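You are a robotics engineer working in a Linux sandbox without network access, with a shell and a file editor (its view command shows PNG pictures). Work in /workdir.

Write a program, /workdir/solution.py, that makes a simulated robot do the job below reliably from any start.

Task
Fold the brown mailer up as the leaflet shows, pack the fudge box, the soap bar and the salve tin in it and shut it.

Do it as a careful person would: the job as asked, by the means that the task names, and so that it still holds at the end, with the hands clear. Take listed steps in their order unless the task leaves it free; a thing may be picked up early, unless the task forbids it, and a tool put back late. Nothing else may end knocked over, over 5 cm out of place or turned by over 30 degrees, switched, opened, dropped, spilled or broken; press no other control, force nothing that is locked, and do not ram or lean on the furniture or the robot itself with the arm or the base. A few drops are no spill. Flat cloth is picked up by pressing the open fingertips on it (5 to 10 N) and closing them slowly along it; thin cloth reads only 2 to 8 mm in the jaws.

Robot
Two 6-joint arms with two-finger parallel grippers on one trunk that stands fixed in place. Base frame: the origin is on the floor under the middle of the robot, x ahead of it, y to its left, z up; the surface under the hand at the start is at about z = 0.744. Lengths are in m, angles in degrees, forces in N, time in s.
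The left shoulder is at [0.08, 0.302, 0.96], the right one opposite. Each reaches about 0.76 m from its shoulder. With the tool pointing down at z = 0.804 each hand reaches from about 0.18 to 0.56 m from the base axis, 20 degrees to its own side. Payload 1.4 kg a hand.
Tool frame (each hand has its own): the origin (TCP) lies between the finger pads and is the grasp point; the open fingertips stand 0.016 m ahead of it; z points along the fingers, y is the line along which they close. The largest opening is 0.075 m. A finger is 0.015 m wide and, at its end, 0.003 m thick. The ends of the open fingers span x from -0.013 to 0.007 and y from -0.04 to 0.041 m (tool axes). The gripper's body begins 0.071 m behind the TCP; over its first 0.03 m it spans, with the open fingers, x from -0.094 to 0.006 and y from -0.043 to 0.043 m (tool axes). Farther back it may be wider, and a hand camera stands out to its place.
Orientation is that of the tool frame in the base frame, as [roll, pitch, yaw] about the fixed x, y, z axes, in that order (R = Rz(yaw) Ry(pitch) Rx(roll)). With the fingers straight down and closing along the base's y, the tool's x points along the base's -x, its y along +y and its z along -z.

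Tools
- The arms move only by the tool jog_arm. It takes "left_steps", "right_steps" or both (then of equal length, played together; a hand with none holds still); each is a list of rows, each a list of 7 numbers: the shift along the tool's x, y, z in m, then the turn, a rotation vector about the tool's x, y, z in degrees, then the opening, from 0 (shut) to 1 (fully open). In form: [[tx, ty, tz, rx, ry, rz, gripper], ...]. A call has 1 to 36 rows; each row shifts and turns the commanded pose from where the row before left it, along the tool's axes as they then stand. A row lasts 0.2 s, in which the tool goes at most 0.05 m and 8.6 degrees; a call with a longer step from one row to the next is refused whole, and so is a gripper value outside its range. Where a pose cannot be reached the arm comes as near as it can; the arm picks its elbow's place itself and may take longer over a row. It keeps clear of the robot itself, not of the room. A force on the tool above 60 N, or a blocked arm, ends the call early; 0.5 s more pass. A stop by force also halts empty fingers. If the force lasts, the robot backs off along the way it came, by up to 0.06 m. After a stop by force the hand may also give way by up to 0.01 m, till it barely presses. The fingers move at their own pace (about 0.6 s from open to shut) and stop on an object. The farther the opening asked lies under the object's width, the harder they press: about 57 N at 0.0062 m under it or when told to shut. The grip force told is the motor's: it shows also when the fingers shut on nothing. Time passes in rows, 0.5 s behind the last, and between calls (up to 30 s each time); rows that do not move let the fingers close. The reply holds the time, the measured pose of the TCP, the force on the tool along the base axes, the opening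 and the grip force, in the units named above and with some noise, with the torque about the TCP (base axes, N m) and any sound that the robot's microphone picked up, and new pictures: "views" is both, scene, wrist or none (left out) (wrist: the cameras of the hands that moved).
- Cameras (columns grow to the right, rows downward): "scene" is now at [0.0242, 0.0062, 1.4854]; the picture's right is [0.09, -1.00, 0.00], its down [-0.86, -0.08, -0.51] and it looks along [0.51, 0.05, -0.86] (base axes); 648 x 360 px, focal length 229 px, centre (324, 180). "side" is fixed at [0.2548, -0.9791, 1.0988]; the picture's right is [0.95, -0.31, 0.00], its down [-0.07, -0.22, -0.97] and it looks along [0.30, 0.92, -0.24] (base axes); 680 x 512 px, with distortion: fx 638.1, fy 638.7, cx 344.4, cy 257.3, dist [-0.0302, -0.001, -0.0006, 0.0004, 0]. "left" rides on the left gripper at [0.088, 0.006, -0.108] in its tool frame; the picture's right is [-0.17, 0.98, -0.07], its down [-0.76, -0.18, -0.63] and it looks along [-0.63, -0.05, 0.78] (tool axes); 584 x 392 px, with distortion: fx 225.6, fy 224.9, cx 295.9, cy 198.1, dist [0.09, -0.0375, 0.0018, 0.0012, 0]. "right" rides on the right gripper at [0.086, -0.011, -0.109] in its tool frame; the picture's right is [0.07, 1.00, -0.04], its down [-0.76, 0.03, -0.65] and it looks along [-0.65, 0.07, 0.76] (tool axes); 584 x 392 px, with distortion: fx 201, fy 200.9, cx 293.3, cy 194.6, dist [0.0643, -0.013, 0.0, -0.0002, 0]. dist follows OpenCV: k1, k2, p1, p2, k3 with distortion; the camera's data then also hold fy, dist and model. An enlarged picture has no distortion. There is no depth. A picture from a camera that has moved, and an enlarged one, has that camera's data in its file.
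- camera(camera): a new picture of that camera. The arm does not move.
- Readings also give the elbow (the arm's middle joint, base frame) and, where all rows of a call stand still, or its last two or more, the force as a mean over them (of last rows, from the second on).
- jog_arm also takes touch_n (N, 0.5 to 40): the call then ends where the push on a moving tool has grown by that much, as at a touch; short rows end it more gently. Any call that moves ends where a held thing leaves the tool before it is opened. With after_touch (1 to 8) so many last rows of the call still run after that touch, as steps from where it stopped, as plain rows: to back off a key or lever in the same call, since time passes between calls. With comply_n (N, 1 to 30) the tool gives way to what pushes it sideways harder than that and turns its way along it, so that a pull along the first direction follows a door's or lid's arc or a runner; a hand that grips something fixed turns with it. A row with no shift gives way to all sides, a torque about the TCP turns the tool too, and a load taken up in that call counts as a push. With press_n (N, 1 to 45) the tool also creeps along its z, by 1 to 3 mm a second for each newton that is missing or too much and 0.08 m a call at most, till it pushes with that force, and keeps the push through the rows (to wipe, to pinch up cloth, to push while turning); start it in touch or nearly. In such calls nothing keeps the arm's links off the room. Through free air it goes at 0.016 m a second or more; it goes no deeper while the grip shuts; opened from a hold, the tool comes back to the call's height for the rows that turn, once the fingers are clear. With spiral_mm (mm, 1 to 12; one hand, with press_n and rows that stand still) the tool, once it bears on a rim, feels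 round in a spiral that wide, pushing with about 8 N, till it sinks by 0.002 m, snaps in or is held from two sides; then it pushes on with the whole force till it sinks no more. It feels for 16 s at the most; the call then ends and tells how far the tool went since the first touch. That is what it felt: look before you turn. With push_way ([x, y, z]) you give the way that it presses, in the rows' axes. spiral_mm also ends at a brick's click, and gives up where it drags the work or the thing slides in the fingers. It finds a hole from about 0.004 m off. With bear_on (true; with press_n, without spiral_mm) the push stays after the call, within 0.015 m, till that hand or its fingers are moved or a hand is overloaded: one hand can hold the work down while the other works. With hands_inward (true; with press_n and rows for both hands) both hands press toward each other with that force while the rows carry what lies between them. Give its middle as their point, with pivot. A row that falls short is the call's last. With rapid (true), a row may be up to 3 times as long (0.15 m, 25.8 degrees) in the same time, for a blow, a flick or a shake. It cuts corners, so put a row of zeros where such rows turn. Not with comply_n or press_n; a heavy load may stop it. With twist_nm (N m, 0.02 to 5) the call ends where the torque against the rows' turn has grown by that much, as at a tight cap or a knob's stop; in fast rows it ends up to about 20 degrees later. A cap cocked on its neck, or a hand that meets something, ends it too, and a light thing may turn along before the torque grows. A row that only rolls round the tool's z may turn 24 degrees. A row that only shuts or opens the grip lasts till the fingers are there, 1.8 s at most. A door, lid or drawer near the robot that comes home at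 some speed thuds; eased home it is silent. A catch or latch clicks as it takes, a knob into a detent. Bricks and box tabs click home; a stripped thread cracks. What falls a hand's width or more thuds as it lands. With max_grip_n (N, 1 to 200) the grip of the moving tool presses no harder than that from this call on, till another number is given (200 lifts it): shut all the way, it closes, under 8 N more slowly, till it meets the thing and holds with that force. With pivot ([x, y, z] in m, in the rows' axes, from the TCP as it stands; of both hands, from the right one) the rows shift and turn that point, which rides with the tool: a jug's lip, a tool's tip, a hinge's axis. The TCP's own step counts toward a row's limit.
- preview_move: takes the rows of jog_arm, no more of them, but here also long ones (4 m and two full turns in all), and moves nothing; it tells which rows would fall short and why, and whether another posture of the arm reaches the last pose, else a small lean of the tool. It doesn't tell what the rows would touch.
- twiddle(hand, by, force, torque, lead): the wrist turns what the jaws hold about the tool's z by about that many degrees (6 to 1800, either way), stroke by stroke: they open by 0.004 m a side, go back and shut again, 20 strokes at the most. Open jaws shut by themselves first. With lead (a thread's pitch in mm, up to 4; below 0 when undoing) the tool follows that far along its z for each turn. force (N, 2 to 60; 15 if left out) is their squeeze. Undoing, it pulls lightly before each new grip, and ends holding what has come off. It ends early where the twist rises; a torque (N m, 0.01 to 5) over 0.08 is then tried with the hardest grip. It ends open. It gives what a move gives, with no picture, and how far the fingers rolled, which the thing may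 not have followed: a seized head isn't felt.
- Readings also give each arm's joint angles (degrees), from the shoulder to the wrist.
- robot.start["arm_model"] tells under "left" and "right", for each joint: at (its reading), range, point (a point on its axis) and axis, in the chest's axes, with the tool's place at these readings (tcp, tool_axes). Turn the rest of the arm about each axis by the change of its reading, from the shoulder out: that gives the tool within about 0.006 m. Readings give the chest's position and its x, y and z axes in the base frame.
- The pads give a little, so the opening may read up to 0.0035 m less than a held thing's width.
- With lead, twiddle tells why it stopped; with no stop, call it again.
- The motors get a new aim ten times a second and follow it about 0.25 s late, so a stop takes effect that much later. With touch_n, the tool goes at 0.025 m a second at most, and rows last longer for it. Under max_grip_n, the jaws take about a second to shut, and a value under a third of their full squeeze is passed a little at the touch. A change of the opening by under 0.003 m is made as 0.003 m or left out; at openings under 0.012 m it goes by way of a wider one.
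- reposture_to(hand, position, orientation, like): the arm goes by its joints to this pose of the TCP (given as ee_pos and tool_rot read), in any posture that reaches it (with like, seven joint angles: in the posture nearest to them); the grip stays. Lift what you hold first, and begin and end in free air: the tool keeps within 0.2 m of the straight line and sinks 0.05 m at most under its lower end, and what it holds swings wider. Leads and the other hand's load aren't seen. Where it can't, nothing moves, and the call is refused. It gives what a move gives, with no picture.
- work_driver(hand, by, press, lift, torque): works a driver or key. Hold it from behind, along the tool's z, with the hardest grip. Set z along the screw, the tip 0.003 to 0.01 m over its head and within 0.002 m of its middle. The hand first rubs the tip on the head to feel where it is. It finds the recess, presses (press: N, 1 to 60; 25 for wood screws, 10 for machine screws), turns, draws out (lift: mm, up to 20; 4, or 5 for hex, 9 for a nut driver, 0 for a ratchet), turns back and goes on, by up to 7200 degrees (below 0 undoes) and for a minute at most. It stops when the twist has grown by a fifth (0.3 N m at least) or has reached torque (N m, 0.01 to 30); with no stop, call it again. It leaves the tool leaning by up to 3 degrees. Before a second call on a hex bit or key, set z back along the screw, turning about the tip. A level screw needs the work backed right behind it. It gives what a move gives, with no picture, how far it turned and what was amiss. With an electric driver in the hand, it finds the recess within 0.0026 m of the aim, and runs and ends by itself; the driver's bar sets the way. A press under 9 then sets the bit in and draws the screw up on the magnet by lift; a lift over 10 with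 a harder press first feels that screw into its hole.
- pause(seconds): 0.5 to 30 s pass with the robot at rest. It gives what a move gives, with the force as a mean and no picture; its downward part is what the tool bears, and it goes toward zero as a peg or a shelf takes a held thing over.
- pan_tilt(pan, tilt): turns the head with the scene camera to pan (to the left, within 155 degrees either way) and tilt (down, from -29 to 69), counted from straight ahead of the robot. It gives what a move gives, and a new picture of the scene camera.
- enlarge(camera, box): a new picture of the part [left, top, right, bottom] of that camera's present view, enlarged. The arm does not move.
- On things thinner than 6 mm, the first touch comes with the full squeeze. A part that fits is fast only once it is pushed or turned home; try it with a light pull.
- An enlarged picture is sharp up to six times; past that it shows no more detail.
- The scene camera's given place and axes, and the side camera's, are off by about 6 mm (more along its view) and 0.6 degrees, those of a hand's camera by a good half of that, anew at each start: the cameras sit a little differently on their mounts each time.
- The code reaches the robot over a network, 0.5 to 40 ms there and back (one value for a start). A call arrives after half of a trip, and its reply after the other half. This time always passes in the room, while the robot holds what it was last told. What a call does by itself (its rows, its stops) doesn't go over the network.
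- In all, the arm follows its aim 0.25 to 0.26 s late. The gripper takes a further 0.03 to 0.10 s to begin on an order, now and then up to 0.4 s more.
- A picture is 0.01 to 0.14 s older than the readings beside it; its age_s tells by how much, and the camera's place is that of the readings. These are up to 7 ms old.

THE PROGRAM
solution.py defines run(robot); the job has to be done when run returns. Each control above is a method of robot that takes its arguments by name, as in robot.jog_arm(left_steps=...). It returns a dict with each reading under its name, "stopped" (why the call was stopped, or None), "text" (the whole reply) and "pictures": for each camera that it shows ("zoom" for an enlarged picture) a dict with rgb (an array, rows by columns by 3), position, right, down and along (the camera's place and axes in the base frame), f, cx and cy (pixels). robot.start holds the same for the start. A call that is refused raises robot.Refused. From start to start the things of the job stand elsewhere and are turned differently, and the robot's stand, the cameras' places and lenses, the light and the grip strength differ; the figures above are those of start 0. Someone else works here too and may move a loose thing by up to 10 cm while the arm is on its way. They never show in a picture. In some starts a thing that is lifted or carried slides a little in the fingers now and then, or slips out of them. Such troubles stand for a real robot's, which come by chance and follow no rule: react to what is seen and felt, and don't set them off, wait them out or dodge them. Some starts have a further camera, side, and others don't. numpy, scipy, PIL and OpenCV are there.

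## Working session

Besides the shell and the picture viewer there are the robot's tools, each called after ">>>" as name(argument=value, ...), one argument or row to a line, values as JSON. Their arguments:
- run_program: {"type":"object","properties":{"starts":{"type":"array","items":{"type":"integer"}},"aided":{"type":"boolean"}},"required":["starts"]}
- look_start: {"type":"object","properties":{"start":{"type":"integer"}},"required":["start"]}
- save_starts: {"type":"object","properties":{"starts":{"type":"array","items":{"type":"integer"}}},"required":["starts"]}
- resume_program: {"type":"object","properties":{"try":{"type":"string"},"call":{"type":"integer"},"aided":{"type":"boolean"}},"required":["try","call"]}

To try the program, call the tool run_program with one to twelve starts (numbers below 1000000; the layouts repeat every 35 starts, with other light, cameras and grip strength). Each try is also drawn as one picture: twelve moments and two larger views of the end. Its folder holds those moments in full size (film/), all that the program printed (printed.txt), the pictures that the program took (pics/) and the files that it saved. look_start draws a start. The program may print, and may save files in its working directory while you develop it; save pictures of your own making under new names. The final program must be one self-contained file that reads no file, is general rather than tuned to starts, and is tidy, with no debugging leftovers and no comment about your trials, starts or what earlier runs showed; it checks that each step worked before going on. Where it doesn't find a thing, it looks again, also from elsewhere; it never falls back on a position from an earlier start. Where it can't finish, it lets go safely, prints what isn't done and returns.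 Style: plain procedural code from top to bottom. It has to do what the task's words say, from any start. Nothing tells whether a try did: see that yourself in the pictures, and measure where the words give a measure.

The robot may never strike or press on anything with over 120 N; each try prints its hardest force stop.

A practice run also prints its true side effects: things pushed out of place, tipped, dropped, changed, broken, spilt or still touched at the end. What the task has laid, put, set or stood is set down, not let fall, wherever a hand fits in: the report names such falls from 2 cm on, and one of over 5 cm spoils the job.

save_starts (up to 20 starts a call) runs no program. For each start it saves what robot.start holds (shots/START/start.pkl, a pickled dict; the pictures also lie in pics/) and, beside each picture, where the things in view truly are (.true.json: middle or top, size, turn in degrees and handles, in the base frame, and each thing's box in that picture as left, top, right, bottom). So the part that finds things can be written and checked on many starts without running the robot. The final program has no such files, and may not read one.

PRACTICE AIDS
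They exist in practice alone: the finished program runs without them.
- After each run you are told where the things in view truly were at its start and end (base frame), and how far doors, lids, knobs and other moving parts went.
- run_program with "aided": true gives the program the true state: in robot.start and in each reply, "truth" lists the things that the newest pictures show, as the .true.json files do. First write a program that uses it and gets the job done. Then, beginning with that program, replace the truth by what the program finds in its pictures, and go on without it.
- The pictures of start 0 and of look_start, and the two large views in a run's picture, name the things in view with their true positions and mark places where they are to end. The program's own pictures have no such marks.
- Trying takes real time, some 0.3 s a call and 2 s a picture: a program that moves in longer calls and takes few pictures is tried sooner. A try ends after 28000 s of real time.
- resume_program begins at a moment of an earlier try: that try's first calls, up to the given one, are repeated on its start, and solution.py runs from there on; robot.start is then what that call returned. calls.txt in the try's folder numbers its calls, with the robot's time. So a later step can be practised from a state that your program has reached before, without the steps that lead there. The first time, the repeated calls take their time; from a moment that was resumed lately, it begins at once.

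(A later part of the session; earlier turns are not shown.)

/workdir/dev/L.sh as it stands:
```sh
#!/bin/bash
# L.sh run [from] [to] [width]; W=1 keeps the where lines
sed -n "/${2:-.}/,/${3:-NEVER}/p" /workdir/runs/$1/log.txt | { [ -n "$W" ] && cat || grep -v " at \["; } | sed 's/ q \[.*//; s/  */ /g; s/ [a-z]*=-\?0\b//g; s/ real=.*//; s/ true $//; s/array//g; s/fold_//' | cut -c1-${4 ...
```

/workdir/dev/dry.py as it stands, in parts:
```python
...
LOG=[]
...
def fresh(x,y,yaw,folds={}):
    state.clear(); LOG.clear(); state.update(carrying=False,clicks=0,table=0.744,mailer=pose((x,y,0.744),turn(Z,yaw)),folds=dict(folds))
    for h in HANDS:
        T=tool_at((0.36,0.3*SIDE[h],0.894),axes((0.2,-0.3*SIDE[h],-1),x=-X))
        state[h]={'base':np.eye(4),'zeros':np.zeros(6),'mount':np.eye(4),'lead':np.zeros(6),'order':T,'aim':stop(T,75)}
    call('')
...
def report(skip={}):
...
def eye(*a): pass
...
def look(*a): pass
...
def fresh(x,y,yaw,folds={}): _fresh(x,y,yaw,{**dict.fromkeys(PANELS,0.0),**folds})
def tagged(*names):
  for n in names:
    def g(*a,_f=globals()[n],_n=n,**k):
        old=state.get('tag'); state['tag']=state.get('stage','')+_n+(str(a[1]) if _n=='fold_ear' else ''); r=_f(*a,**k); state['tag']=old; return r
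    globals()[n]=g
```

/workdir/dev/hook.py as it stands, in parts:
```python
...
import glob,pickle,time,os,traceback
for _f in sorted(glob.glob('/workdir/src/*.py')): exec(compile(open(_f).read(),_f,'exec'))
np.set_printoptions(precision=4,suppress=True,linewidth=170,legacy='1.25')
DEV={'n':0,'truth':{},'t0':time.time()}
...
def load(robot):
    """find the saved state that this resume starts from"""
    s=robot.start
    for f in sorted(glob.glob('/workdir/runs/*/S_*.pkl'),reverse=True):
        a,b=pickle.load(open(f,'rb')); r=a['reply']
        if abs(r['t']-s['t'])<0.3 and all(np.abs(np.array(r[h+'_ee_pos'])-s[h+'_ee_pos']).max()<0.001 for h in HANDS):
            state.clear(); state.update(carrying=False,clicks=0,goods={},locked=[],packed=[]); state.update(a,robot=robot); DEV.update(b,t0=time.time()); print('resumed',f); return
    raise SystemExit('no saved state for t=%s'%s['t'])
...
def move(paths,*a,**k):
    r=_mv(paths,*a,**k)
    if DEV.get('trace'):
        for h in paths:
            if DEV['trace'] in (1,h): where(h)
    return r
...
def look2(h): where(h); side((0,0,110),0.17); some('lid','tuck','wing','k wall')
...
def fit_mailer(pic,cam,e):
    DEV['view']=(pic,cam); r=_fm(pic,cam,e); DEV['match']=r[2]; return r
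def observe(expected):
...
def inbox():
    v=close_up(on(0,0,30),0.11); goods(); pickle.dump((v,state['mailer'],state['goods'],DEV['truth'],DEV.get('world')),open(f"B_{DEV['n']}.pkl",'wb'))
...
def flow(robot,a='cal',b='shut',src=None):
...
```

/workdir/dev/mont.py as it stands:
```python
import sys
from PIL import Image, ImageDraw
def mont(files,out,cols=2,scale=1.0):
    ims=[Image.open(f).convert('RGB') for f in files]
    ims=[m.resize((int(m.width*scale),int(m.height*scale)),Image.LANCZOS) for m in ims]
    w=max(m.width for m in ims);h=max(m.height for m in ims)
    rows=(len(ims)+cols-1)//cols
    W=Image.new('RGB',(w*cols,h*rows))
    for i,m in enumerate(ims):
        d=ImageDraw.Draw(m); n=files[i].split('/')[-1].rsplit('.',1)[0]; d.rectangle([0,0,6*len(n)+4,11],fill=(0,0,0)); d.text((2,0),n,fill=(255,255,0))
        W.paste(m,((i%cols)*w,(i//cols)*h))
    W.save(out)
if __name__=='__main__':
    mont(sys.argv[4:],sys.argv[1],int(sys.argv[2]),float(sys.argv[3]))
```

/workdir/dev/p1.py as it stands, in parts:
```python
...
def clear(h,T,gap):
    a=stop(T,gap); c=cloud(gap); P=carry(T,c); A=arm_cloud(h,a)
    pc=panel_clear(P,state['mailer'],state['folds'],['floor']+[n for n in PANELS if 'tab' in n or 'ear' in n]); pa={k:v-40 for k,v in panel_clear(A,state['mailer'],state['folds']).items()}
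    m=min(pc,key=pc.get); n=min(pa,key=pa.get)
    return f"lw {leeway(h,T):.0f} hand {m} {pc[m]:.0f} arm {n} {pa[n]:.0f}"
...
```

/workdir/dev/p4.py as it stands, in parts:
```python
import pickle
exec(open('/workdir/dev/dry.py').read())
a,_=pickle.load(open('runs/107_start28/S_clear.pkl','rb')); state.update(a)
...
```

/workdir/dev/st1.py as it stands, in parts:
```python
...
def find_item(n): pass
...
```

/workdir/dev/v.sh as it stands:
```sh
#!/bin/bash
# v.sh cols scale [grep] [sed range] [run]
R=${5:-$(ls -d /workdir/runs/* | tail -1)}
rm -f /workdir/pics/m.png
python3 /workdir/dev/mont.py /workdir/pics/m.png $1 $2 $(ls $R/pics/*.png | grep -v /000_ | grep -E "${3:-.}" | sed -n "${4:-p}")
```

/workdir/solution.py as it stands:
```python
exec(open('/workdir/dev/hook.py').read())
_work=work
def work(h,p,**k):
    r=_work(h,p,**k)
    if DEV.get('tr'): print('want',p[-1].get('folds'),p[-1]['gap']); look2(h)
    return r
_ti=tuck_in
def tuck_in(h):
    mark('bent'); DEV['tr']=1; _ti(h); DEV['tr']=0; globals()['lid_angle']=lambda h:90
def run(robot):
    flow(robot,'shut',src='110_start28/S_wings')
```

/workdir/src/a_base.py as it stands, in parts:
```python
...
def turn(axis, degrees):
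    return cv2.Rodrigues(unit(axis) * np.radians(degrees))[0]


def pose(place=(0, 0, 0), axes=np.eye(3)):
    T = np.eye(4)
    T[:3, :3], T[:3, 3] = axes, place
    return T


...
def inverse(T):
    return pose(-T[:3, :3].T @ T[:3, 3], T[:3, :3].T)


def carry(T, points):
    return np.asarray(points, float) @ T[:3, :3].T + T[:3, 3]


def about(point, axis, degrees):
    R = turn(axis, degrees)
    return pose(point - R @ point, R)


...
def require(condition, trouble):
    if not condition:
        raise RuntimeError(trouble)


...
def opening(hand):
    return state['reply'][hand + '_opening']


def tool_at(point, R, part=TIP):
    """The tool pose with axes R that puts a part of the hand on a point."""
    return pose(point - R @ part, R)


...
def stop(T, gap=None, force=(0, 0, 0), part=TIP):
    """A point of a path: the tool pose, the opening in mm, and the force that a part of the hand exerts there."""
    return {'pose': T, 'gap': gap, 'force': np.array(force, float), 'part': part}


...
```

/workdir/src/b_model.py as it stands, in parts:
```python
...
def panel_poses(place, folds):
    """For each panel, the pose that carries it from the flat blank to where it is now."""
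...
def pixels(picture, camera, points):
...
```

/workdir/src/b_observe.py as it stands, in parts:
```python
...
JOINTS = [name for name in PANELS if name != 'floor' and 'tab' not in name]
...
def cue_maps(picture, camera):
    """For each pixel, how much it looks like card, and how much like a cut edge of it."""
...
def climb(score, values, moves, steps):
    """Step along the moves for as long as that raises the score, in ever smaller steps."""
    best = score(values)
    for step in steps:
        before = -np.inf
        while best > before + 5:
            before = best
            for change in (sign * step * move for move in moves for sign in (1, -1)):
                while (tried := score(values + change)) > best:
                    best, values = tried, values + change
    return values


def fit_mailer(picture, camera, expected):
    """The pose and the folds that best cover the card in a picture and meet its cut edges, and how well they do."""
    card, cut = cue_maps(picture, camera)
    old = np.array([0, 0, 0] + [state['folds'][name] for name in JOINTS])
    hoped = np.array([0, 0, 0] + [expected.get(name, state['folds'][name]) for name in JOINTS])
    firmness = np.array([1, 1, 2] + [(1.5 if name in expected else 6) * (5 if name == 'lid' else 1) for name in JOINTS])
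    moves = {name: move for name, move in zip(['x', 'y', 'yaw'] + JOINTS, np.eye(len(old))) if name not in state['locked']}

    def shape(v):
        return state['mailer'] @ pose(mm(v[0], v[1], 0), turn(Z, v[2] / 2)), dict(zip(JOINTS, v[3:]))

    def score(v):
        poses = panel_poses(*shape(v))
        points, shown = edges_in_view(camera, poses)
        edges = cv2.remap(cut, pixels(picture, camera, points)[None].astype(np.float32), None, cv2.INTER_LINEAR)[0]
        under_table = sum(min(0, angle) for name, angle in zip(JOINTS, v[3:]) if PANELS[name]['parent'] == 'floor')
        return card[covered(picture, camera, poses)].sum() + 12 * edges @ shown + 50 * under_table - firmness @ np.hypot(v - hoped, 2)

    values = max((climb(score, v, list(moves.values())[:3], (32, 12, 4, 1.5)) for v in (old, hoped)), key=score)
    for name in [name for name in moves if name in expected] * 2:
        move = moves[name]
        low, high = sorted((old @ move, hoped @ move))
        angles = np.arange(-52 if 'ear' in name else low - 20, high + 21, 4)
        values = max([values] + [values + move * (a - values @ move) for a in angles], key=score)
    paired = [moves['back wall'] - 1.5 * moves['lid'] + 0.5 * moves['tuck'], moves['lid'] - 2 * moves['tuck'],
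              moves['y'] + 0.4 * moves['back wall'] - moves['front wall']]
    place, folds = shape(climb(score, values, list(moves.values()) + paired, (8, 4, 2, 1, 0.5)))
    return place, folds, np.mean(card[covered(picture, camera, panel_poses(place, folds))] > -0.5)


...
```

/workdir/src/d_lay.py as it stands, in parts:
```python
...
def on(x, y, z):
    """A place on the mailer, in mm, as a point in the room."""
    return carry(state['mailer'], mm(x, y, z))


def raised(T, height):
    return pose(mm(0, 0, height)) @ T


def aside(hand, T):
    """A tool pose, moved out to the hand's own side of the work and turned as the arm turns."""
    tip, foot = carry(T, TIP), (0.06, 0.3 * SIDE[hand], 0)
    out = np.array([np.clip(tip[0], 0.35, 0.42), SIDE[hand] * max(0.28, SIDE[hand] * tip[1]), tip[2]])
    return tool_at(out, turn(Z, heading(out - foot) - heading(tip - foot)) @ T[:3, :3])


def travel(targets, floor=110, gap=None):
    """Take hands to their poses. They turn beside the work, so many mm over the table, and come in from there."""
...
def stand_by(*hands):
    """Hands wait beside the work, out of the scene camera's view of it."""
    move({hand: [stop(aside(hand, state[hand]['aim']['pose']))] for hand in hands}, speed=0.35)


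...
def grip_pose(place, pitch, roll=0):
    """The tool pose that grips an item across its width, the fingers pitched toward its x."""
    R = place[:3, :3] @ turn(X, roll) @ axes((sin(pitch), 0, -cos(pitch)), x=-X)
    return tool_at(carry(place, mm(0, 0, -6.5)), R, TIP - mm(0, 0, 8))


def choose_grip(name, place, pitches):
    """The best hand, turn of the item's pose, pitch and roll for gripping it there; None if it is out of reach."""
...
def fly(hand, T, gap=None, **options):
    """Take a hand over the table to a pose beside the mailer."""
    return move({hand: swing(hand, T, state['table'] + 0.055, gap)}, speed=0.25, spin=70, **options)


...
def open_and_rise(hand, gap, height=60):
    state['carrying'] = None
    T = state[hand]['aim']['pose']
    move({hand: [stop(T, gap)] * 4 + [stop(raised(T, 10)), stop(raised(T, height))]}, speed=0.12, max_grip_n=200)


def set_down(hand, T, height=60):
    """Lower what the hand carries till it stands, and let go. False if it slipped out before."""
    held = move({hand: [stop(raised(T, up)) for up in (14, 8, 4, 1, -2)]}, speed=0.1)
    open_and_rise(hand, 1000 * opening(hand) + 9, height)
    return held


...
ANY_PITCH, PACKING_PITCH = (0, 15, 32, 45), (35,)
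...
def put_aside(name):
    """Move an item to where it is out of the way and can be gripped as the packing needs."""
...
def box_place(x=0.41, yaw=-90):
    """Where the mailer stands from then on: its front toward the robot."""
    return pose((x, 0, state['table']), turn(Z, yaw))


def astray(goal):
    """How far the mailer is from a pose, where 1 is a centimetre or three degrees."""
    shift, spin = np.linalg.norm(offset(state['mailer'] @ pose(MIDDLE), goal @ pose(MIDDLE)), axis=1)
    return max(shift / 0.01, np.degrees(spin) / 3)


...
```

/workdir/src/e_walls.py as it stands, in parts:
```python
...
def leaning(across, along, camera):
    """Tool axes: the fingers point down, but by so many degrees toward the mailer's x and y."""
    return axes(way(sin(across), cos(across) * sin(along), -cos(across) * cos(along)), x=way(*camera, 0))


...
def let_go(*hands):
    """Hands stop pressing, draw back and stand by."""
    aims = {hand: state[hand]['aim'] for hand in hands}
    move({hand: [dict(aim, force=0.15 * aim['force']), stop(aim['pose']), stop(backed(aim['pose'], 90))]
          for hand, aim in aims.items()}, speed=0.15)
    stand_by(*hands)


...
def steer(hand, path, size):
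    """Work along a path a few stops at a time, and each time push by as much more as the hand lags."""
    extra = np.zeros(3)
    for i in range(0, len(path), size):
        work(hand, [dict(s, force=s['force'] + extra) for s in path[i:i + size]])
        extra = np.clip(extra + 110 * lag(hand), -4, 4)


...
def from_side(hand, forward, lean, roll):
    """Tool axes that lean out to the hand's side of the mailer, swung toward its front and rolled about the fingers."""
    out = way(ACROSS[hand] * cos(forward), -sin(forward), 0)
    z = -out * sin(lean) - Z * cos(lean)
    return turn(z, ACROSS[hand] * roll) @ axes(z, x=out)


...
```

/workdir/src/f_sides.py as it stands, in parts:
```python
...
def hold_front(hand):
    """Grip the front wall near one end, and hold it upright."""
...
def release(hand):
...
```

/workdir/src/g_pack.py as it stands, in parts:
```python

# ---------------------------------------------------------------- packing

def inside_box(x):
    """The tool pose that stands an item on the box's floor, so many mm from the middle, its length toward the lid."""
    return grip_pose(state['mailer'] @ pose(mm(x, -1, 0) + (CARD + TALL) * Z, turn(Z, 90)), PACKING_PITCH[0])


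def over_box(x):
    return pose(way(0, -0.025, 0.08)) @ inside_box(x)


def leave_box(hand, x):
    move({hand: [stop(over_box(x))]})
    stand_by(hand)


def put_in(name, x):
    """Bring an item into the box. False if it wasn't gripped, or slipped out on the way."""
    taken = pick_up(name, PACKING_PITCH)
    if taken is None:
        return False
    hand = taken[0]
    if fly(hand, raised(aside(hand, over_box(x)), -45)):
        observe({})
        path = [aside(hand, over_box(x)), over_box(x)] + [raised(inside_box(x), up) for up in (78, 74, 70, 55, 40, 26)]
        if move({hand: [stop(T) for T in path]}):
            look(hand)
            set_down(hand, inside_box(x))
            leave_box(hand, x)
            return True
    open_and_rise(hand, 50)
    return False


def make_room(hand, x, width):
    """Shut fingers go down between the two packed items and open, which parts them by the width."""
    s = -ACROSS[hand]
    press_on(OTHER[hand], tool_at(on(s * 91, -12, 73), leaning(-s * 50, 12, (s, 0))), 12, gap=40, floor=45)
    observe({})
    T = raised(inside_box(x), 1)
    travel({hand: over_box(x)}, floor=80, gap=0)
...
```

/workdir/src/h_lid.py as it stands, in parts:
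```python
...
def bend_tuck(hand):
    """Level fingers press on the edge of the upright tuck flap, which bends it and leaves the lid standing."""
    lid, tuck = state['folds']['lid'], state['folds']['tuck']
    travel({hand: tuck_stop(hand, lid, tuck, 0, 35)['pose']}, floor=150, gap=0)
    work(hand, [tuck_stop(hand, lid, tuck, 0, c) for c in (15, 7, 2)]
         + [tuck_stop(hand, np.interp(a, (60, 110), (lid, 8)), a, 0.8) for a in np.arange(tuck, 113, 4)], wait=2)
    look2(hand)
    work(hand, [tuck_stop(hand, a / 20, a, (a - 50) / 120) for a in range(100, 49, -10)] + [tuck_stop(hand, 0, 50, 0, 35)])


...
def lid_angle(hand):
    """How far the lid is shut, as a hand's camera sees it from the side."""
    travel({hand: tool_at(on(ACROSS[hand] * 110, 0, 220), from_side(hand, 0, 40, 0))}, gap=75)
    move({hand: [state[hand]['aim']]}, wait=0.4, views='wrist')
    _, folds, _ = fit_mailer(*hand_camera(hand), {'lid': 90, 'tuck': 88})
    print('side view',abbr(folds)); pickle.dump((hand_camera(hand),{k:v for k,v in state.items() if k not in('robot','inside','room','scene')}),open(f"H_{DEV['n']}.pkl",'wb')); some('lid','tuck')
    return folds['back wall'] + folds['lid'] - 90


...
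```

>>> resume_program(
  try="110_start28",
  call=602,
  aided=true,
)

```text
start 28: the program ran to its end; ended at 814 s after 69 calls; force stops 0; side effects: none; picture: runs/112_start28/film.png
truly, at the start (base frame, m): brown mailer middle [0.455, -0.214, 0.734], turned 149.0 degrees; fudge box middle [0.44, 0.283, 0.743], turned 81.0 degrees; brown mailer inside top [0.453, -0.218, 0.736], turned 149.0 degrees; soap bar middle [0.551, 0.169, 0.742], turned 69.0 degrees; salve tin middle [0.472, -0.636, 0.742], turned -151.0 degrees; brown mailer right lid wing middle [0.266, -0.311, 0.734], turned to 0.0 degrees (shut 90.0, open 0.0); brown mailer right back ear middle [0.305, -0.228, 0.734], turned to -0.0 degrees (shut 90.0, open 0.0); brown mailer back wall middle [0.408, -0.292, 0.734], turned to -0.0 degrees (shut 90.0, open 0.0); brown mailer lid middle [0.361, -0.369, 0.734], turned to -0.0 degrees (shut 90.0, open 0.0); brown mailer right outer wall middle [0.344, -0.146, 0.734], turned to -0.0 degrees (shut 90.0, open 0.0); brown mailer tuck flap middle [0.316, -0.443, 0.734], turned to -0.0 degrees (shut 90.0, open 0.0); brown mailer right wall top middle [0.313, -0.127, 0.734], turned to -0.0 degrees (shut 90.0, open 0.0); brown mailer right inner wall middle [0.283, -0.109, 0.734], turned to -0.0 degrees (shut 90.0, open 0.0); brown mailer left lid wing middle [0.455, -0.428, 0.734], turned to 0.0 degrees (shut 90.0, open 0.0); brown mailer left back ear middle [0.512, -0.354, 0.734], turned to 0.0 degrees (shut 90.0, open 0.0); brown mailer right front ear middle [0.399, -0.074, 0.734], turned to -0.0 degrees (shut 90.0, open 0.0)
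truly, at the end (base frame, m): brown mailer middle [0.426, 0.002, 0.734], turned -82.0 degrees; fudge box middle [0.427, 0.064, 0.746], turned 0.0 degrees; salve tin middle [0.419, 0.004, 0.745], turned -41.0 degrees
truly, parts that move: brown mailer right lid wing turns from 90 (shut) to 0 (open) degrees: 0 at the start, 0 to 93.4 on the way, 93.3 at the end; brown mailer right back ear turns from 90 (shut) to 0 (open) degrees: -0 at the start, -0 to -0 on the way, -0 at the end; brown mailer back wall turns from 90 (shut) to 0 (open) degrees: -0 at the start, -0 to 91.2 on the way, 91.2 at the end; brown mailer lid turns from 90 (shut) to 0 (open) degrees: -0 at the start, -3.2 to 76.4 on the way, 46.6 at the end; brown mailer right outer wall turns from 90 (shut) to 0 (open) degrees: -0 at the start, -0 to 89.6 on the way, 89.6 at the end; brown mailer tuck flap turns from 90 (shut) to 0 (open) degrees: -0 at the start, -0 to 113.7 on the way, 63.2 at the end; brown mailer right wall top turns from 90 (shut) to 0 (open) degrees: -0 at the start, -0 to 88.2 on the way, 88.2 at the end; brown mailer right inner wall turns from 90 (shut) to 0 (open) degrees: -0 at the start, -0 to 91.2 on the way, 91.2 at the end
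```

```bash
cd /workdir && W=1 dev/L.sh 112_start28 "SAVED bent" | head -30;  dev/v.sh 3 0.6 zoom '4,9p'
```

```text
SAVED bent at call 622 t=780
want {'lid': 3.34375, 'tuck': 86.40625} 49.09697223592772
624 right at [ 8.3 6.5 182.2] err [-1.7 3. 3.3] F [-0.2 -3.4 -1.8] gap 50.4
 rw=93 bw=91 l=7 t=84 lw=95
want {'lid': 16.0, 'tuck': 120.0} 35.08656310950758
628 right at [ 7.6 -8.7 154.8] err [-2.4 0.7 7.3] F [ 0.5 -2.1 -7.2] gap 35.2
 rw=93 bw=91 l=18 t=109 lw=95
want {'lid': 36, 'tuck': 120} 38.13111184291492
632 right at [ 12.4 -52.5 111. ] err [ 2.4 -19.1 -9.9] F [ 0.5 1.7 -2.3] gap 36.8
 rw=93 bw=91 l=56 t=87 lw=95
want {'lid': 56, 'tuck': 120} 41.703159303818666
636 right at [ 13.3 -57.7 79.6] err [ 3.3 -11. -8.1] F [-0.2 6. -3.1] gap 40.0
 rw=93 bw=91 l=72 t=92 lw=95
want {'lid': 68, 'tuck': 120} 45.9796470528249
640 right at [ 14.4 -48.5 70.6] err [4.4 0.5 4.3] F [-3.3 7.6 -8. ] gap 46.4
 rw=93 bw=90 l=76 t=87 lw=94
want {'lid': 68, 'tuck': 100} 60
644 right at [ 10.8 -13. 86. ] err [ 0.8 -4.7 -1.8] F [ 0.4 -1.7 -3.4] gap 59.6
 rw=93 bw=91 l=76 t=74 lw=94
647 right at [ 10.8 -13. 86. ] err [ 0.8 -4.7 -1.8] F [ 0.4 -1.7 -3.4] gap 59.6
 rw=93 bw=91 l=76 t=74 lw=94
want {'lid': 90, 'tuck': 100} 60
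652 right at [ 4.4 0.3 78.9] err [-5.6 12.1 16. ] F [ -2.1 2.7 -17. ] gap 59.6
 rw=93 bw=91 l=76 t=65 lw=95
655 right at [ 4.4 0.3 78.9] err [-5.6 12.1 16. ] F [ -2.1 2.7 -17. ] gap 59.6
 rw=93 bw=91 l=76 t=65 lw=95
want {'lid': 60, 'tuck': 100} 60
659 right at [ 7.9 -9.1 94.2] err [-2.1 -4.3 -2.1] F [ 0.8 -0.3 -0.3] gap 59.6
 rw=93 bw=91 l=75 t=72 lw=94
662 right at [ 7.9 -9.1 94.2] err [-2.1 -4.3 -2.1] F [ 0.8 -0.3 -0.3] gap 59.6
```

View /workdir/pics/m.png

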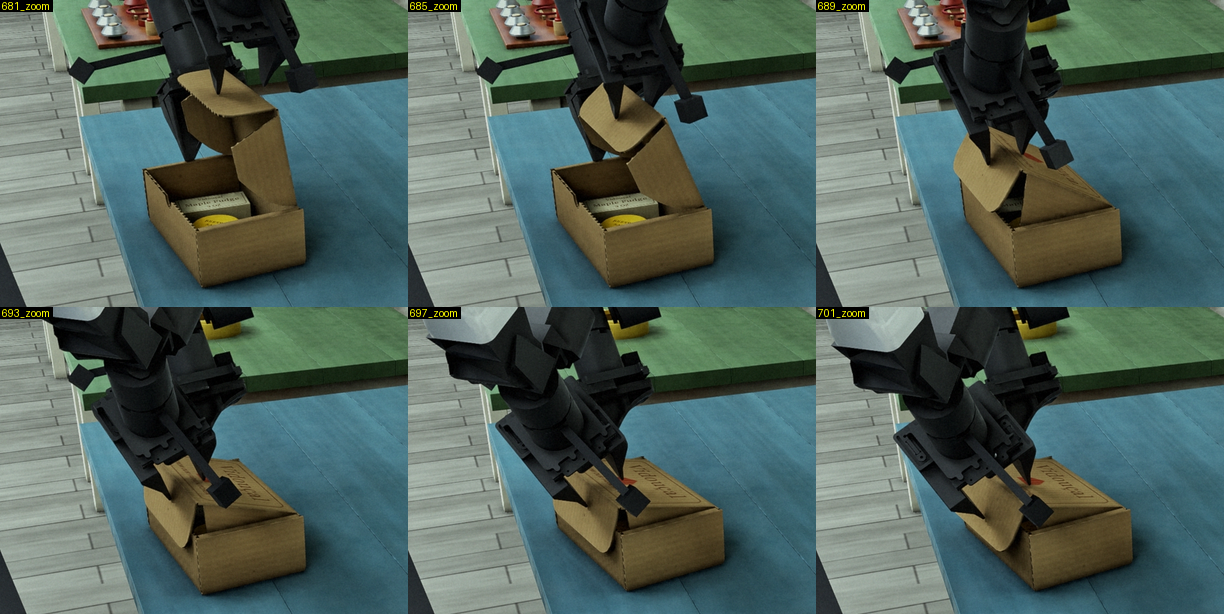

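```bash
cd /workdir && cat > dev/h1.py <<'E'
import glob,pickle,cv2,numpy as np,sys
for f in sorted(glob.glob('/workdir/src/*.py')): exec(compile(open(f).read(),f,'exec'))
S=pickle.load(open('runs/110_start28/S_wings.pkl','rb'))[0]; out=[]
for f in sorted(glob.glob('runs/110_start28/H_*.pkl')):
    (pic,cam),st=pickle.load(open(f,'rb')); state.clear(); state.update(S); state.update(st)
    card,cut=cue_maps(pic,cam); place,folds,m=fit_mailer(pic,cam,{'lid':90,'tuck':88}); print(folds['lid'],m,(inverse(state['mailer'])@place)[:2,3])
    im=pic['rgb'].copy(); P=panel_poses(place,folds)
    for n,p in PANELS.items(): cv2.polylines(im,[(pixels(pic,cam,carry(P[n],p['outline']))*16).astype(np.int32)],True,(255,0,0),1,cv2.LINE_AA,4)
    out.append(np.hstack([im,np.repeat((127+127*card)[...,None],3,2).astype(np.uint8)])[:220])
cv2.imwrite('pics/m.png',np.vstack(out)[...,::-1])
E
python3 dev/h1.py
```

```text
45.75 0.998955196361625 [-0.0055  0.012 ]
88.0 0.9988303288839961 [ 0.0165 -0.0375]
```

View /workdir/pics/m.png

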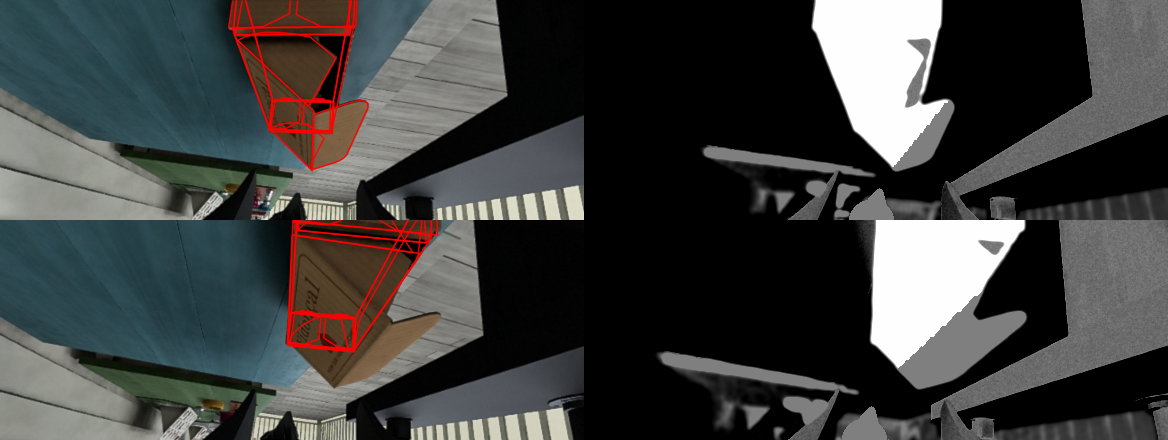

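```bash
cd /workdir
cat > dev/ed.py <<'E'
def sub(f,a,b,n=1):
    f='/workdir/src/'+f if '/' not in f else f
    s=open(f).read(); assert s.count(a)>=1,(f,a); open(f,'w').write(s.replace(a,b) if n==0 else s.replace(a,b,n))
def redef(f,text):
    """replace top-level functions by name (append before the following def if new)"""
    import re
    f='/workdir/src/'+f; s=open(f).read(); parts=re.split(r'\n\n\n(?=def )',text.strip('\n')); pending=''
    for p in parts:
        name=re.match(r'def (\w+)',p).group(1); m=re.search(r'^def '+name+r'\(.*?(?=\n\n\n|\n\Z)',s,re.S|re.M)
        if m: s=s[:m.start()]+pending+p+s[m.end():]; pending=''
        else: pending+=p+'\n\n\n'
    if pending: s+='\n\n'+pending.rstrip('\n')+'\n'
    open(f,'w').write(s)
def drop(f,name):
    import re
    f='/workdir/src/'+f; s=open(f).read(); m=re.search(r'\n\n^def '+name+r'\(.*?\n(?=\n\n|\Z)',s,re.S|re.M); open(f,'w').write(s[:m.start()]+s[m.end():])
E
python3 - <<'E'
exec(open('dev/ed.py').read())
redef('h_lid.py','''
def cage_stop(hand, lid, tuck, wider=0.0):
    """The stop at which one fingertip on the tuck flap and one behind the lid hold both at their angles."""
    s, folds = ACROSS[hand], {'lid': lid, 'tuck': tuck}
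    poses = panel_poses(state['mailer'], {**state['folds'], **folds})
    R = leaning(-s * 40, np.clip(lid + tuck / 2 - 88, 0, 30), (s, 0))
    point = carry(poses['tuck'], mm(-s * 40, 274, 0))
    gap = 1000 * carry(inverse(poses['lid']), point)[2] / abs(R[:, 1] @ poses['lid'][:3, 2]) + wider
    on_tuck = 4.5 * min(1, (tuck - state['folds']['tuck']) / 45)
    on_lid = max(0, 2.1 * min(1, (lid - state['folds']['lid']) / 20) - on_tuck * (0.42 + 1.35 * cos(tuck)))
    part = pad(R, way(0, -1, 0), gap) + mm(6, 0, 0)
    force = on_tuck * poses['tuck'][:3, 2] + on_lid * poses['lid'][:3, 2]
    return dict(stop(tool_at(point, R, part), gap, force, part), folds=folds)


def tuck_in(hand):
    lid, tuck = state['folds']['lid'], state['folds']['tuck']
    first = cage_stop(hand, lid, tuck, 14)
    travel({hand: raised(first['pose'], 35)}, floor=150, gap=first['gap'])
    work(hand, [dict(first, pose=raised(first['pose'], 8))]
         + [cage_stop(hand, lid + u * (50 - lid), tuck + 8, 14 - 10 * u) for u in np.linspace(0, 1, 12)], wait=0.4)
    steer(hand, [cage_stop(hand, 50, a) for a in (*np.linspace(tuck + 12, 120, 12), *[120] * 6)]
          + [cage_stop(hand, a, 120) for a in range(52, 69, 2)], 3)
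    last = state[hand]['aim']
    R = last['pose'][:3, :3]
    spot = carry(inverse(panel_poses(state['mailer'], {**state['folds'], 'lid': 68})['lid']) @ last['pose'],
                 pad(R, way(0, 1, 0), last['gap']) + mm(6, 0, 0))

    def pressing(angle, gap, newtons):
        P = panel_poses(state['mailer'], {**state['folds'], 'lid': angle})['lid']
        R = leaning(-ACROSS[hand] * 40, np.interp(angle, (68, 88), (30, 0)), (ACROSS[hand], 0))
        part = pad(R, way(0, 1, 0), gap) + mm(6, 0, 0)
        return dict(stop(tool_at(carry(P, spot), R, part), gap, newtons * P[:3, 2], part), folds={'lid': angle, 'tuck': 100})

    work(hand, [pressing(68, g, 3) for g in (48, 54, 60)])
    work(hand, [pressing(a, 60, 3) for a in range(70, 91, 2)] + [pressing(90, 60, f) for f in (6, 9, 12)], wait=5)
    work(hand, [pressing(90, 60, 2), pressing(85, 60, 0), pressing(60, 60, 0)], wait=2)
''')
sub('h_lid.py',"on(ACROSS[hand] * 110, 0, 220), from_side(hand, 0, 40, 0)","on(ACROSS[hand] * 110, -45, 220), from_side(hand, 22, 30, 0)")
E
sed -i "s/110_start28\/S_wings/112_start28\/S_bent/; s/mark('bent'); //; s/; globals().*//" solution.py; cat >> solution.py <<'E'
def sl():
    tuck_in('right'); let_go(*HANDS); observe({'lid':90,'tuck':88}); lid_angle('right')
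_STEPS=_STEPS[:-1]+((sl,'shut'),)
def load2(robot,f):
    a,b=pickle.load(open('/workdir/runs/'+f+'.pkl','rb')); state.clear(); state.update(a,robot=robot); DEV.update(b,t0=time.time())
E
grep -n pause runs/112_start28/calls.txt | tail -3
```

```text
603:603 755.8 s pause
622:622 779.7 s pause
671:671 814.0 s pause
```

>>> resume_program(
  try="112_start28",
  call=622,
  aided=true,
)

```text
start 28: the program ran to its end; ended at 822 s after 66 calls; force stops 0; side effects: none; picture: runs/113_start28/film.png
truly, at the start (base frame, m): brown mailer middle [0.455, -0.214, 0.734], turned 149.0 degrees; fudge box middle [0.44, 0.283, 0.743], turned 81.0 degrees; brown mailer inside top [0.453, -0.218, 0.736], turned 149.0 degrees; soap bar middle [0.551, 0.169, 0.742], turned 69.0 degrees; salve tin middle [0.472, -0.636, 0.742], turned -151.0 degrees; brown mailer right lid wing middle [0.266, -0.311, 0.734], turned to 0.0 degrees (shut 90.0, open 0.0); brown mailer right back ear middle [0.305, -0.228, 0.734], turned to -0.0 degrees (shut 90.0, open 0.0); brown mailer back wall middle [0.408, -0.292, 0.734], turned to -0.0 degrees (shut 90.0, open 0.0); brown mailer lid middle [0.361, -0.369, 0.734], turned to -0.0 degrees (shut 90.0, open 0.0); brown mailer right outer wall middle [0.344, -0.146, 0.734], turned to -0.0 degrees (shut 90.0, open 0.0); brown mailer tuck flap middle [0.316, -0.443, 0.734], turned to -0.0 degrees (shut 90.0, open 0.0); brown mailer right wall top middle [0.313, -0.127, 0.734], turned to -0.0 degrees (shut 90.0, open 0.0); brown mailer right inner wall middle [0.283, -0.109, 0.734], turned to -0.0 degrees (shut 90.0, open 0.0); brown mailer left lid wing middle [0.455, -0.428, 0.734], turned to 0.0 degrees (shut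 90.0, open 0.0); brown mailer left back ear middle [0.512, -0.354, 0.734], turned to 0.0 degrees (shut 90.0, open 0.0); brown mailer right front ear middle [0.399, -0.074, 0.734], turned to -0.0 degrees (shut 90.0, open 0.0)
truly, at the end (base frame, m): brown mailer middle [0.415, 0.0, 0.734], turned -89.0 degrees; fudge box middle [0.424, 0.062, 0.746], turned -7.0 degrees; salve tin middle [0.409, 0.003, 0.745], turned -48.0 degrees; brown mailer right wall top middle [0.417, -0.095, 0.799], turned to 88.2 degrees (shut 90.0, open 0.0); brown mailer right lid wing middle [0.414, -0.085, 0.789], turned to 93.3 degrees (shut 90.0, open 0.0); brown mailer lid middle [0.418, 0.0, 0.812], turned to 76.6 degrees (shut 90.0, open 0.0); brown mailer right outer wall middle [0.417, -0.098, 0.767], turned to 89.6 degrees (shut 90.0, open 0.0); brown mailer right inner wall middle [0.417, -0.091, 0.767], turned to 91.2 degrees (shut 90.0, open 0.0); brown mailer tuck flap middle [0.361, 0.0, 0.796], turned to 99.5 degrees (shut 90.0, open 0.0); brown mailer left wall top middle [0.414, 0.096, 0.8], turned to 82.7 degrees (shut 90.0, open 0.0); brown mailer left lid wing middle [0.411, 0.085, 0.789], turned to 94.5 degrees (shut 90.0, open 0.0); brown mailer left outer wall middle [0.414, 0.099, 0.767], turned to 89.6 degrees (shut 90.0, open 0.0); brown mailer left inner wall middle [0.414, 0.092, 0.768], turned to 96.6 degrees (shut 90.0, open 0.0); brown mailer front wall middle [0.356, -0.001, 0.766], turned to 89.1 degrees (shut 90.0, open 0.0); brown mailer back wall middle [0.474, 0.001, 0.767], turned to 90.1 degrees (shut 90.0, open 0.0)
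truly, parts that move: brown mailer right lid wing turns from 90 (shut) to 0 (open) degrees: 0 at the start, 0 to 93.4 on the way, 93.3 at the end; brown mailer right back ear turns from 90 (shut) to 0 (open) degrees: -0 at the start, -0 to -0 on the way, -0 at the end; brown mailer back wall turns from 90 (shut) to 0 (open) degrees: -0 at the start, -0 to 91.2 on the way, 90.1 at the end; brown mailer lid turns from 90 (shut) to 0 (open) degrees: -0 at the start, -3.2 to 77 on the way, 76.6 at the end; brown mailer right outer wall turns from 90 (shut) to 0 (open) degrees: -0 at the start, -0 to 89.6 on the way, 89.6 at the end; brown mailer tuck flap turns from 90 (shut) to 0 (open) degrees: -0 at the start, -0 to 113.7 on the way, 99.5 at the end; brown mailer right wall top turns from 90 (shut) to 0 (open) degrees: -0 at the start, -0 to 88.2 on the way, 88.2 at the end; brown mailer right inner wall turns from 90 (shut) to 0 (open) degrees: -0 at the start, -0 to 91.2 on the way, 91.2 at the end
```

```bash
cd /workdir && W=1 dev/L.sh 113_start28 | sed "s/want {'lid': //; s/'tuck': //; s/rw=.. //; s/ lw=..//; s/\.[0-9]\{3,\}//g; s/right at//" | paste - - - | head -30;  dev/v.sh 3 0.6 zoom '1p;4p;7p;10p;11p;13p'
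```

```text
50.0, 74.25} 64	624  [-43.7 -66.1 118.6] err [-3.7 1.4 6.3] F [ 0.1 -0.4 -3.6] gap 64.0	 bw=91 l=48 t=76
50, 85} 56	628  [-42.2 -61.1 108.1] err [-2.2 1.7 1.1] F [ 1.1 -0.8 -2. ] gap 56.0	 bw=91 l=54 t=80
50, 97} 50	632  [-41.2 -57.3 101. ] err [-1.2 -0.2 -1.8] F [ 1.9 0.2 -1.8] gap 50.4	 bw=91 l=57 t=88
50, 108} 45	636  [-40.6 -52.5 97.8] err [-0.6 -1.7 -2. ] F [ 2. 0.6 -2.1] gap 44.0	 bw=91 l=58 t=98
50, 120.0} 38	640  [-40.6 -46.5 97.5] err [-0.6 -2.6 -0.6] F [ 0.7 2.4 -3.3] gap 38.4	 bw=91 l=58 t=107
50, 120} 38	644  [-40.2 -46.3 97.6] err [-0.2 -2.4 -0.5] F [ 2.8 1.8 -2.3] gap 38.4	 bw=91 l=58 t=107
50, 120} 38	648  [-39.9 -46.5 97. ] err [ 0.1 -2.5 -1.1] F [ 1. 4.4 -2.4] gap 38.4	 bw=91 l=58 t=107
56, 120} 38	652  [-39.7 -45.8 89.8] err [0.3 1. 2.1] F [ 1.5 4. -3.9] gap 38.4	 bw=90 l=62 t=111
62, 120} 40	656  [-39.7 -46.7 75.7] err [ 0.3 1.7 -1.3] F [ 1.3 3. -2.8] gap 41.6	 bw=90 l=69 t=112
68, 120} 44	660  [-39.2 -46.2 66.4] err [0.8 2.8 0.1] F [ 2. 4. -2.1] gap 44.8	 bw=90 l=75 t=112
68, 100} 60	664  [-41.9 -5.2 94.9] err [-1.9 5.2 6.4] F [-1.8 -1.8 -7.5] gap 59.6	 bw=90 l=74 t=104
90, 100} 60	669  [-42.1 -3.5 77.3] err [-2.1 10.6 14.6] F [ -3.7 2.2 -18.5] gap 60.0	 bw=90 l=77 t=99
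60, 100} 60	673  [-39.9 -9.5 93.3] err [ 0.1 -2.8 -3.9] F [ 0.9 -1. 1. ] gap 60.4	 bw=90 l=77 t=99
sl 680 t=817 moved 0,1,-0.5 fw=89 bw=90 l=90 t=88 | err -0.7,0.6,-0.1 true l=77 t=100 lwt=83 liw=97	side view fw=89 bw=90 l=78 t=96 lfe=90 lbe=90 low=90 lwt=90 liw=90 rfe=90 rbe=90 row=90 rwt=90 riw=90 rw=94	 l=77 t=100
 bw=90 l=77 t=100 rwt=88 fw=89 lwt=83	SAVED shut at call 688 t=822	
```

View /workdir/pics/m.png

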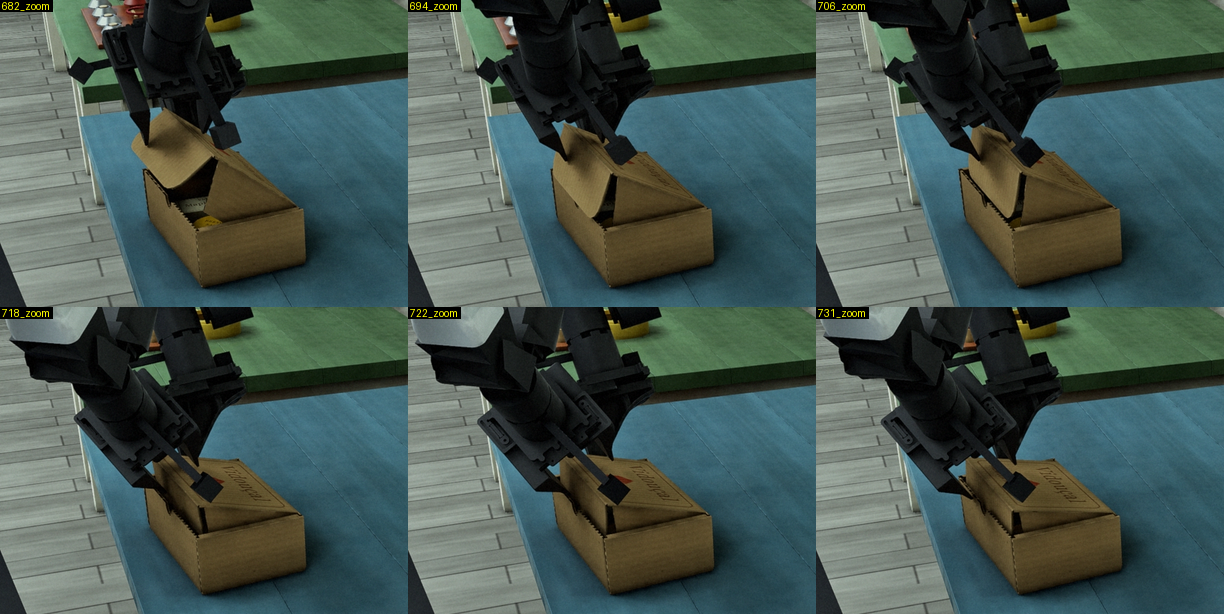

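```bash
cd /workdir
python3 - <<'E'
exec(open('dev/ed.py').read())
open('src/g_pack.py','w').write('''

# ---------------------------------------------------------------- packing

def berth(name):
    """Where an item lies in the box, in mm from the middle: the tin between the others, and all clear of the wings."""
    fudge, soap, tin = (1000 * state['goods'][kind]['size'][1] for kind in GOODS)
    half = min(79, (fudge + soap + tin + 16) / 2)
    return {'fudge box': fudge / 2 - half, 'soap bar': half - soap / 2, 'salve tin': (fudge - soap) / 2}[name]


def inside_box(name, inward=0, up=0):
    """The tool pose that brings an item to the box's floor. Near a side the hand leans off it, and one edge lands first."""
    s = {'fudge box': -1, 'soap bar': 1, 'salve tin': 0}[name]
    x, half = berth(name) - s * inward, 500 * state['goods'][name]['size'][1]
    level = grip_pose(state['mailer'] @ pose(mm(x, -1, 0) + (CARD + TALL) * Z, turn(Z, 90)), PACKING_PITCH[0])
    return raised(about(on(x - s * half, 0, 3), way(0, -1, 0), s * 21) @ level, up)


def put_in(name):
    """Bring an item into the box. False if it wasn't gripped, or slipped out on the way."""
    taken = pick_up(name, PACKING_PITCH)
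    if taken is None:
        return False
    hand = taken[0]
    if fly(hand, aside(hand, inside_box('salve tin', up=35))):
        observe({})
        over = pose(way(0, -0.025, 0)) @ inside_box(name, 14, 78)
        path = [aside(hand, over), over] + [inside_box(name, *at) for at in ((14, 76), (14, 72), (14, 68), (12, 50), (8, 34), (3, 22))]
        if move({hand: [stop(T) for T in path]}):
            look(hand)
            set_down(hand, inside_box(name), 12)
            move({hand: [stop(inside_box(name, 8, 30)), stop(inside_box(name, 14, 65)), stop(over)]})
            stand_by(hand)
            return True
    open_and_rise(hand, 50)
    return False


def pack_goods():
    for name in GOODS:
        for _ in range(7):
            if name in state['packed']:
                break
            if astray(box_place()) > 2:
                hold_front('right')
                release('right')
            find_item(name)
            if choose_grip(name, state['goods'][name]['pose'], PACKING_PITCH) is None:
                put_aside(name)
            elif put_in(name):
                state['packed'].append(name)
            observe({}); inbox()
        require(name in state['packed'], f'the {name} cannot be packed')
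''')
sub('d_lay.py',"1000 * opening(hand) + 9, height","1000 * opening(hand) + 7, height")
sub('b_observe.py',"""    moves = {name: move for name, move in zip(['x', 'y', 'yaw'] + JOINTS, np.eye(len(old))) if name not in state['locked']}
""","""    moves = {name: move * (name not in state['locked']) for name, move in zip(['x', 'y', 'yaw'] + JOINTS, np.eye(len(old)))}
""")
sub('b_observe.py',"[name for name in moves if name in expected] * 2","[name for name in moves if name in expected and moves[name].any()] * 2")
sub('b_observe.py',"for move in moves for sign in (1, -1)):","for move in moves if move.any() for sign in (1, -1)):")
s=open('src/f_sides.py').read().rstrip('\n')+"""
    state['locked'] += ['front wall', 'back wall']
    state['folds'].update(dict.fromkeys(state['locked'], 90))
"""
open('src/f_sides.py','w').write(s)
sub('h_lid.py','top=160','top=158')
sub('h_lid.py',"    let_go(*HANDS)\n","    let_go(*HANDS)\n    observe({'lid': 90, 'tuck': 88})\n")
E
cat > dev/p5.py <<'E'
import pickle
exec(open('/workdir/dev/dry.py').read())
a,_=pickle.load(open('runs/109_start28/S_box.pkl','rb'))
tagged('put_in','set_down')
def goods(): pass
for n,w in zip(GOODS,(42,45,52)): a['goods'][n]['size']=np.array([0.08,w/1000])
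for name in GOODS:
  for h in HANDS:
    fresh(0.41,0,-90,a['folds']); state['goods']=a['goods']
    def pick_up(n,p):
        move({h:[stop(raised(grip_pose(pose((0.42,SIDE[h]*0.43,0.764)),35),40),1000*a['goods'][n]['size'][1]-1)]}); LOG.clear(); return h,0,0
    put_in(name); print(name); report()
E
python3 dev/p5.py
```

```text
fudge box
put_in left 28 leeway 42 [12, 18, 133, 4, 116, 43] hands 155 table 52 {'tuck': 9}
set_down left 11 leeway 50 [47, 42, 97, 27, 128, 36] hands 174 table 28 {'floor': 9, 'front wall': 1}
fudge box
put_in right 31 leeway 26 [5, -5, 149, -3, 103, 50] hands 194 table 52 {'tuck': 9}
set_down right 11 leeway 63 [46, 40, 112, -10, 102, 49] hands 192 table 28 {'floor': 9, 'front wall': 1}
soap bar
put_in left 31 leeway 26 [5, -5, 149, -3, 103, 49] hands 194 table 53 {'tuck': 9}
set_down left 11 leeway 63 [46, 39, 112, -10, 102, 48] hands 192 table 29 {'floor': 9, 'front wall': 1}
soap bar
put_in right 28 leeway 42 [12, 18, 133, 5, 116, 44] hands 154 table 53 {'tuck': 9}
set_down right 11 leeway 50 [48, 42, 96, 28, 128, 36] hands 172 table 29 {'floor': 9, 'front wall': 1}
salve tin
put_in left 28 leeway 41 [13, 6, 134, 16, 117, 46] hands 186 table 54 {}
set_down left 11 leeway 63 [46, 38, 104, 10, 114, 41] hands 187 table 30 {'front wall': 9}
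salve tin
put_in right 28 leeway 41 [13, 6, 134, 16, 117, 46] hands 182 table 54 {}
set_down right 11 leeway 63 [47, 39, 104, 11, 115, 41] hands 183 table 30 {'front wall': 9}
```

```bash
cd /workdir && sed -i 's/for name in GOODS:$/for name in list(GOODS)[:1]:/; s/  for h in HANDS:/  for h in HANDS[:1]:/' dev/p5.py; sed -i 's/mm(x, -1, 0)/mm(x, 2, 0)/' src/g_pack.py; for r in 18 15 12 14; do sed -i "s/s \* [0-9]*) @ level/s * $r) @ level/" src/g_pack.py; echo $r; python3 dev/p5.py | cut -d'{' -f2; done
```

```text
18
fudge box
'tuck': 7}
'floor': 9, 'front wall': 5, 'left wall top': 10, 'left inner wall': 9}
15
fudge box
'tuck': 7}
'floor': 10, 'front wall': 6, 'left front ear': 9, 'left outer wall': 11, 'left wall top': 6, 'left inner wall': 5}
12
fudge box
'tuck': 8}
'floor': 11, 'front wall': 7, 'left front ear': 6, 'left outer wall': 7, 'left wall top': 2, 'left inner wall': 1}
14
fudge box
'tuck': 8}
'floor': 10, 'front wall': 6, 'left front ear': 8, 'left outer wall': 10, 'left wall top': 4, 'left inner wall': 4}
```

```bash
cd /workdir && sed -i "s/s \* [0-9]*) @ level/s * 16) @ level/" src/g_pack.py; cat > solution.py <<'E'
exec(open('/workdir/dev/hook.py').read())
def run(robot):
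    flow(robot,'packed',src='109_start28/S_box')
E
python3 - <<'E'
exec(open('/workdir/dev/ed.py').read())
sub('h_lid.py',"    last = state[hand]['aim']\n    R = last","    look2(hand)\n    last = state[hand]['aim']\n    R = last")
sub('h_lid.py',"for f in (6, 9, 12)], wait=5)\n","for f in (6, 9, 12)], wait=5)\n    look2(hand)\n")
E
```

```text
(no output)
```

>>> resume_program(
  try="109_start28",
  call=443,
  aided=true,
)

```text
start 28: the program ran to its end; ended at 797 s after 191 calls; force stops 0; side effects: none; picture: runs/114_start28/film.png
truly, at the start (base frame, m): brown mailer middle [0.455, -0.214, 0.734], turned 149.0 degrees; fudge box middle [0.44, 0.283, 0.743], turned 81.0 degrees; brown mailer inside top [0.453, -0.218, 0.736], turned 149.0 degrees; soap bar middle [0.551, 0.169, 0.742], turned 69.0 degrees; salve tin middle [0.472, -0.636, 0.742], turned -151.0 degrees; brown mailer right lid wing middle [0.266, -0.311, 0.734], turned to 0.0 degrees (shut 90.0, open 0.0); brown mailer right back ear middle [0.305, -0.228, 0.734], turned to -0.0 degrees (shut 90.0, open 0.0); brown mailer back wall middle [0.408, -0.292, 0.734], turned to -0.0 degrees (shut 90.0, open 0.0); brown mailer lid middle [0.361, -0.369, 0.734], turned to -0.0 degrees (shut 90.0, open 0.0); brown mailer right outer wall middle [0.344, -0.146, 0.734], turned to -0.0 degrees (shut 90.0, open 0.0); brown mailer tuck flap middle [0.316, -0.443, 0.734], turned to -0.0 degrees (shut 90.0, open 0.0); brown mailer right wall top middle [0.313, -0.127, 0.734], turned to -0.0 degrees (shut 90.0, open 0.0); brown mailer right inner wall middle [0.283, -0.109, 0.734], turned to -0.0 degrees (shut 90.0, open 0.0); brown mailer left lid wing middle [0.455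, -0.428, 0.734], turned to 0.0 degrees (shut 90.0, open 0.0); brown mailer left back ear middle [0.512, -0.354, 0.734], turned to 0.0 degrees (shut 90.0, open 0.0); brown mailer right front ear middle [0.399, -0.074, 0.734], turned to -0.0 degrees (shut 90.0, open 0.0)
truly, at the end (base frame, m): soap bar middle [0.434, -0.055, 0.745], turned 5.0 degrees
truly, parts that move: brown mailer right lid wing turns from 90 (shut) to 0 (open) degrees: 0 at the start, 0 to 159.1 on the way, 91.5 at the end; brown mailer right back ear turns from 90 (shut) to 0 (open) degrees: -0 at the start, -0 to -0 on the way, -0 at the end; brown mailer back wall turns from 90 (shut) to 0 (open) degrees: -0 at the start, -0 to 91.2 on the way, 91.1 at the end; brown mailer lid turns from 90 (shut) to 0 (open) degrees: -0 at the start, -3.9 to 91.2 on the way, 91.1 at the end; brown mailer right outer wall turns from 90 (shut) to 0 (open) degrees: -0 at the start, -0 to 89.6 on the way, 89.6 at the end; brown mailer tuck flap turns from 90 (shut) to 0 (open) degrees: -0 at the start, -0 to 125.4 on the way, 88.5 at the end; brown mailer right wall top turns from 90 (shut) to 0 (open) degrees: -0 at the start, -0 to 88.3 on the way, 88.2 at the end; brown mailer right inner wall turns from 90 (shut) to 0 (open) degrees: -0 at the start, -0 to 91.2 on the way, 91.2 at the end
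```

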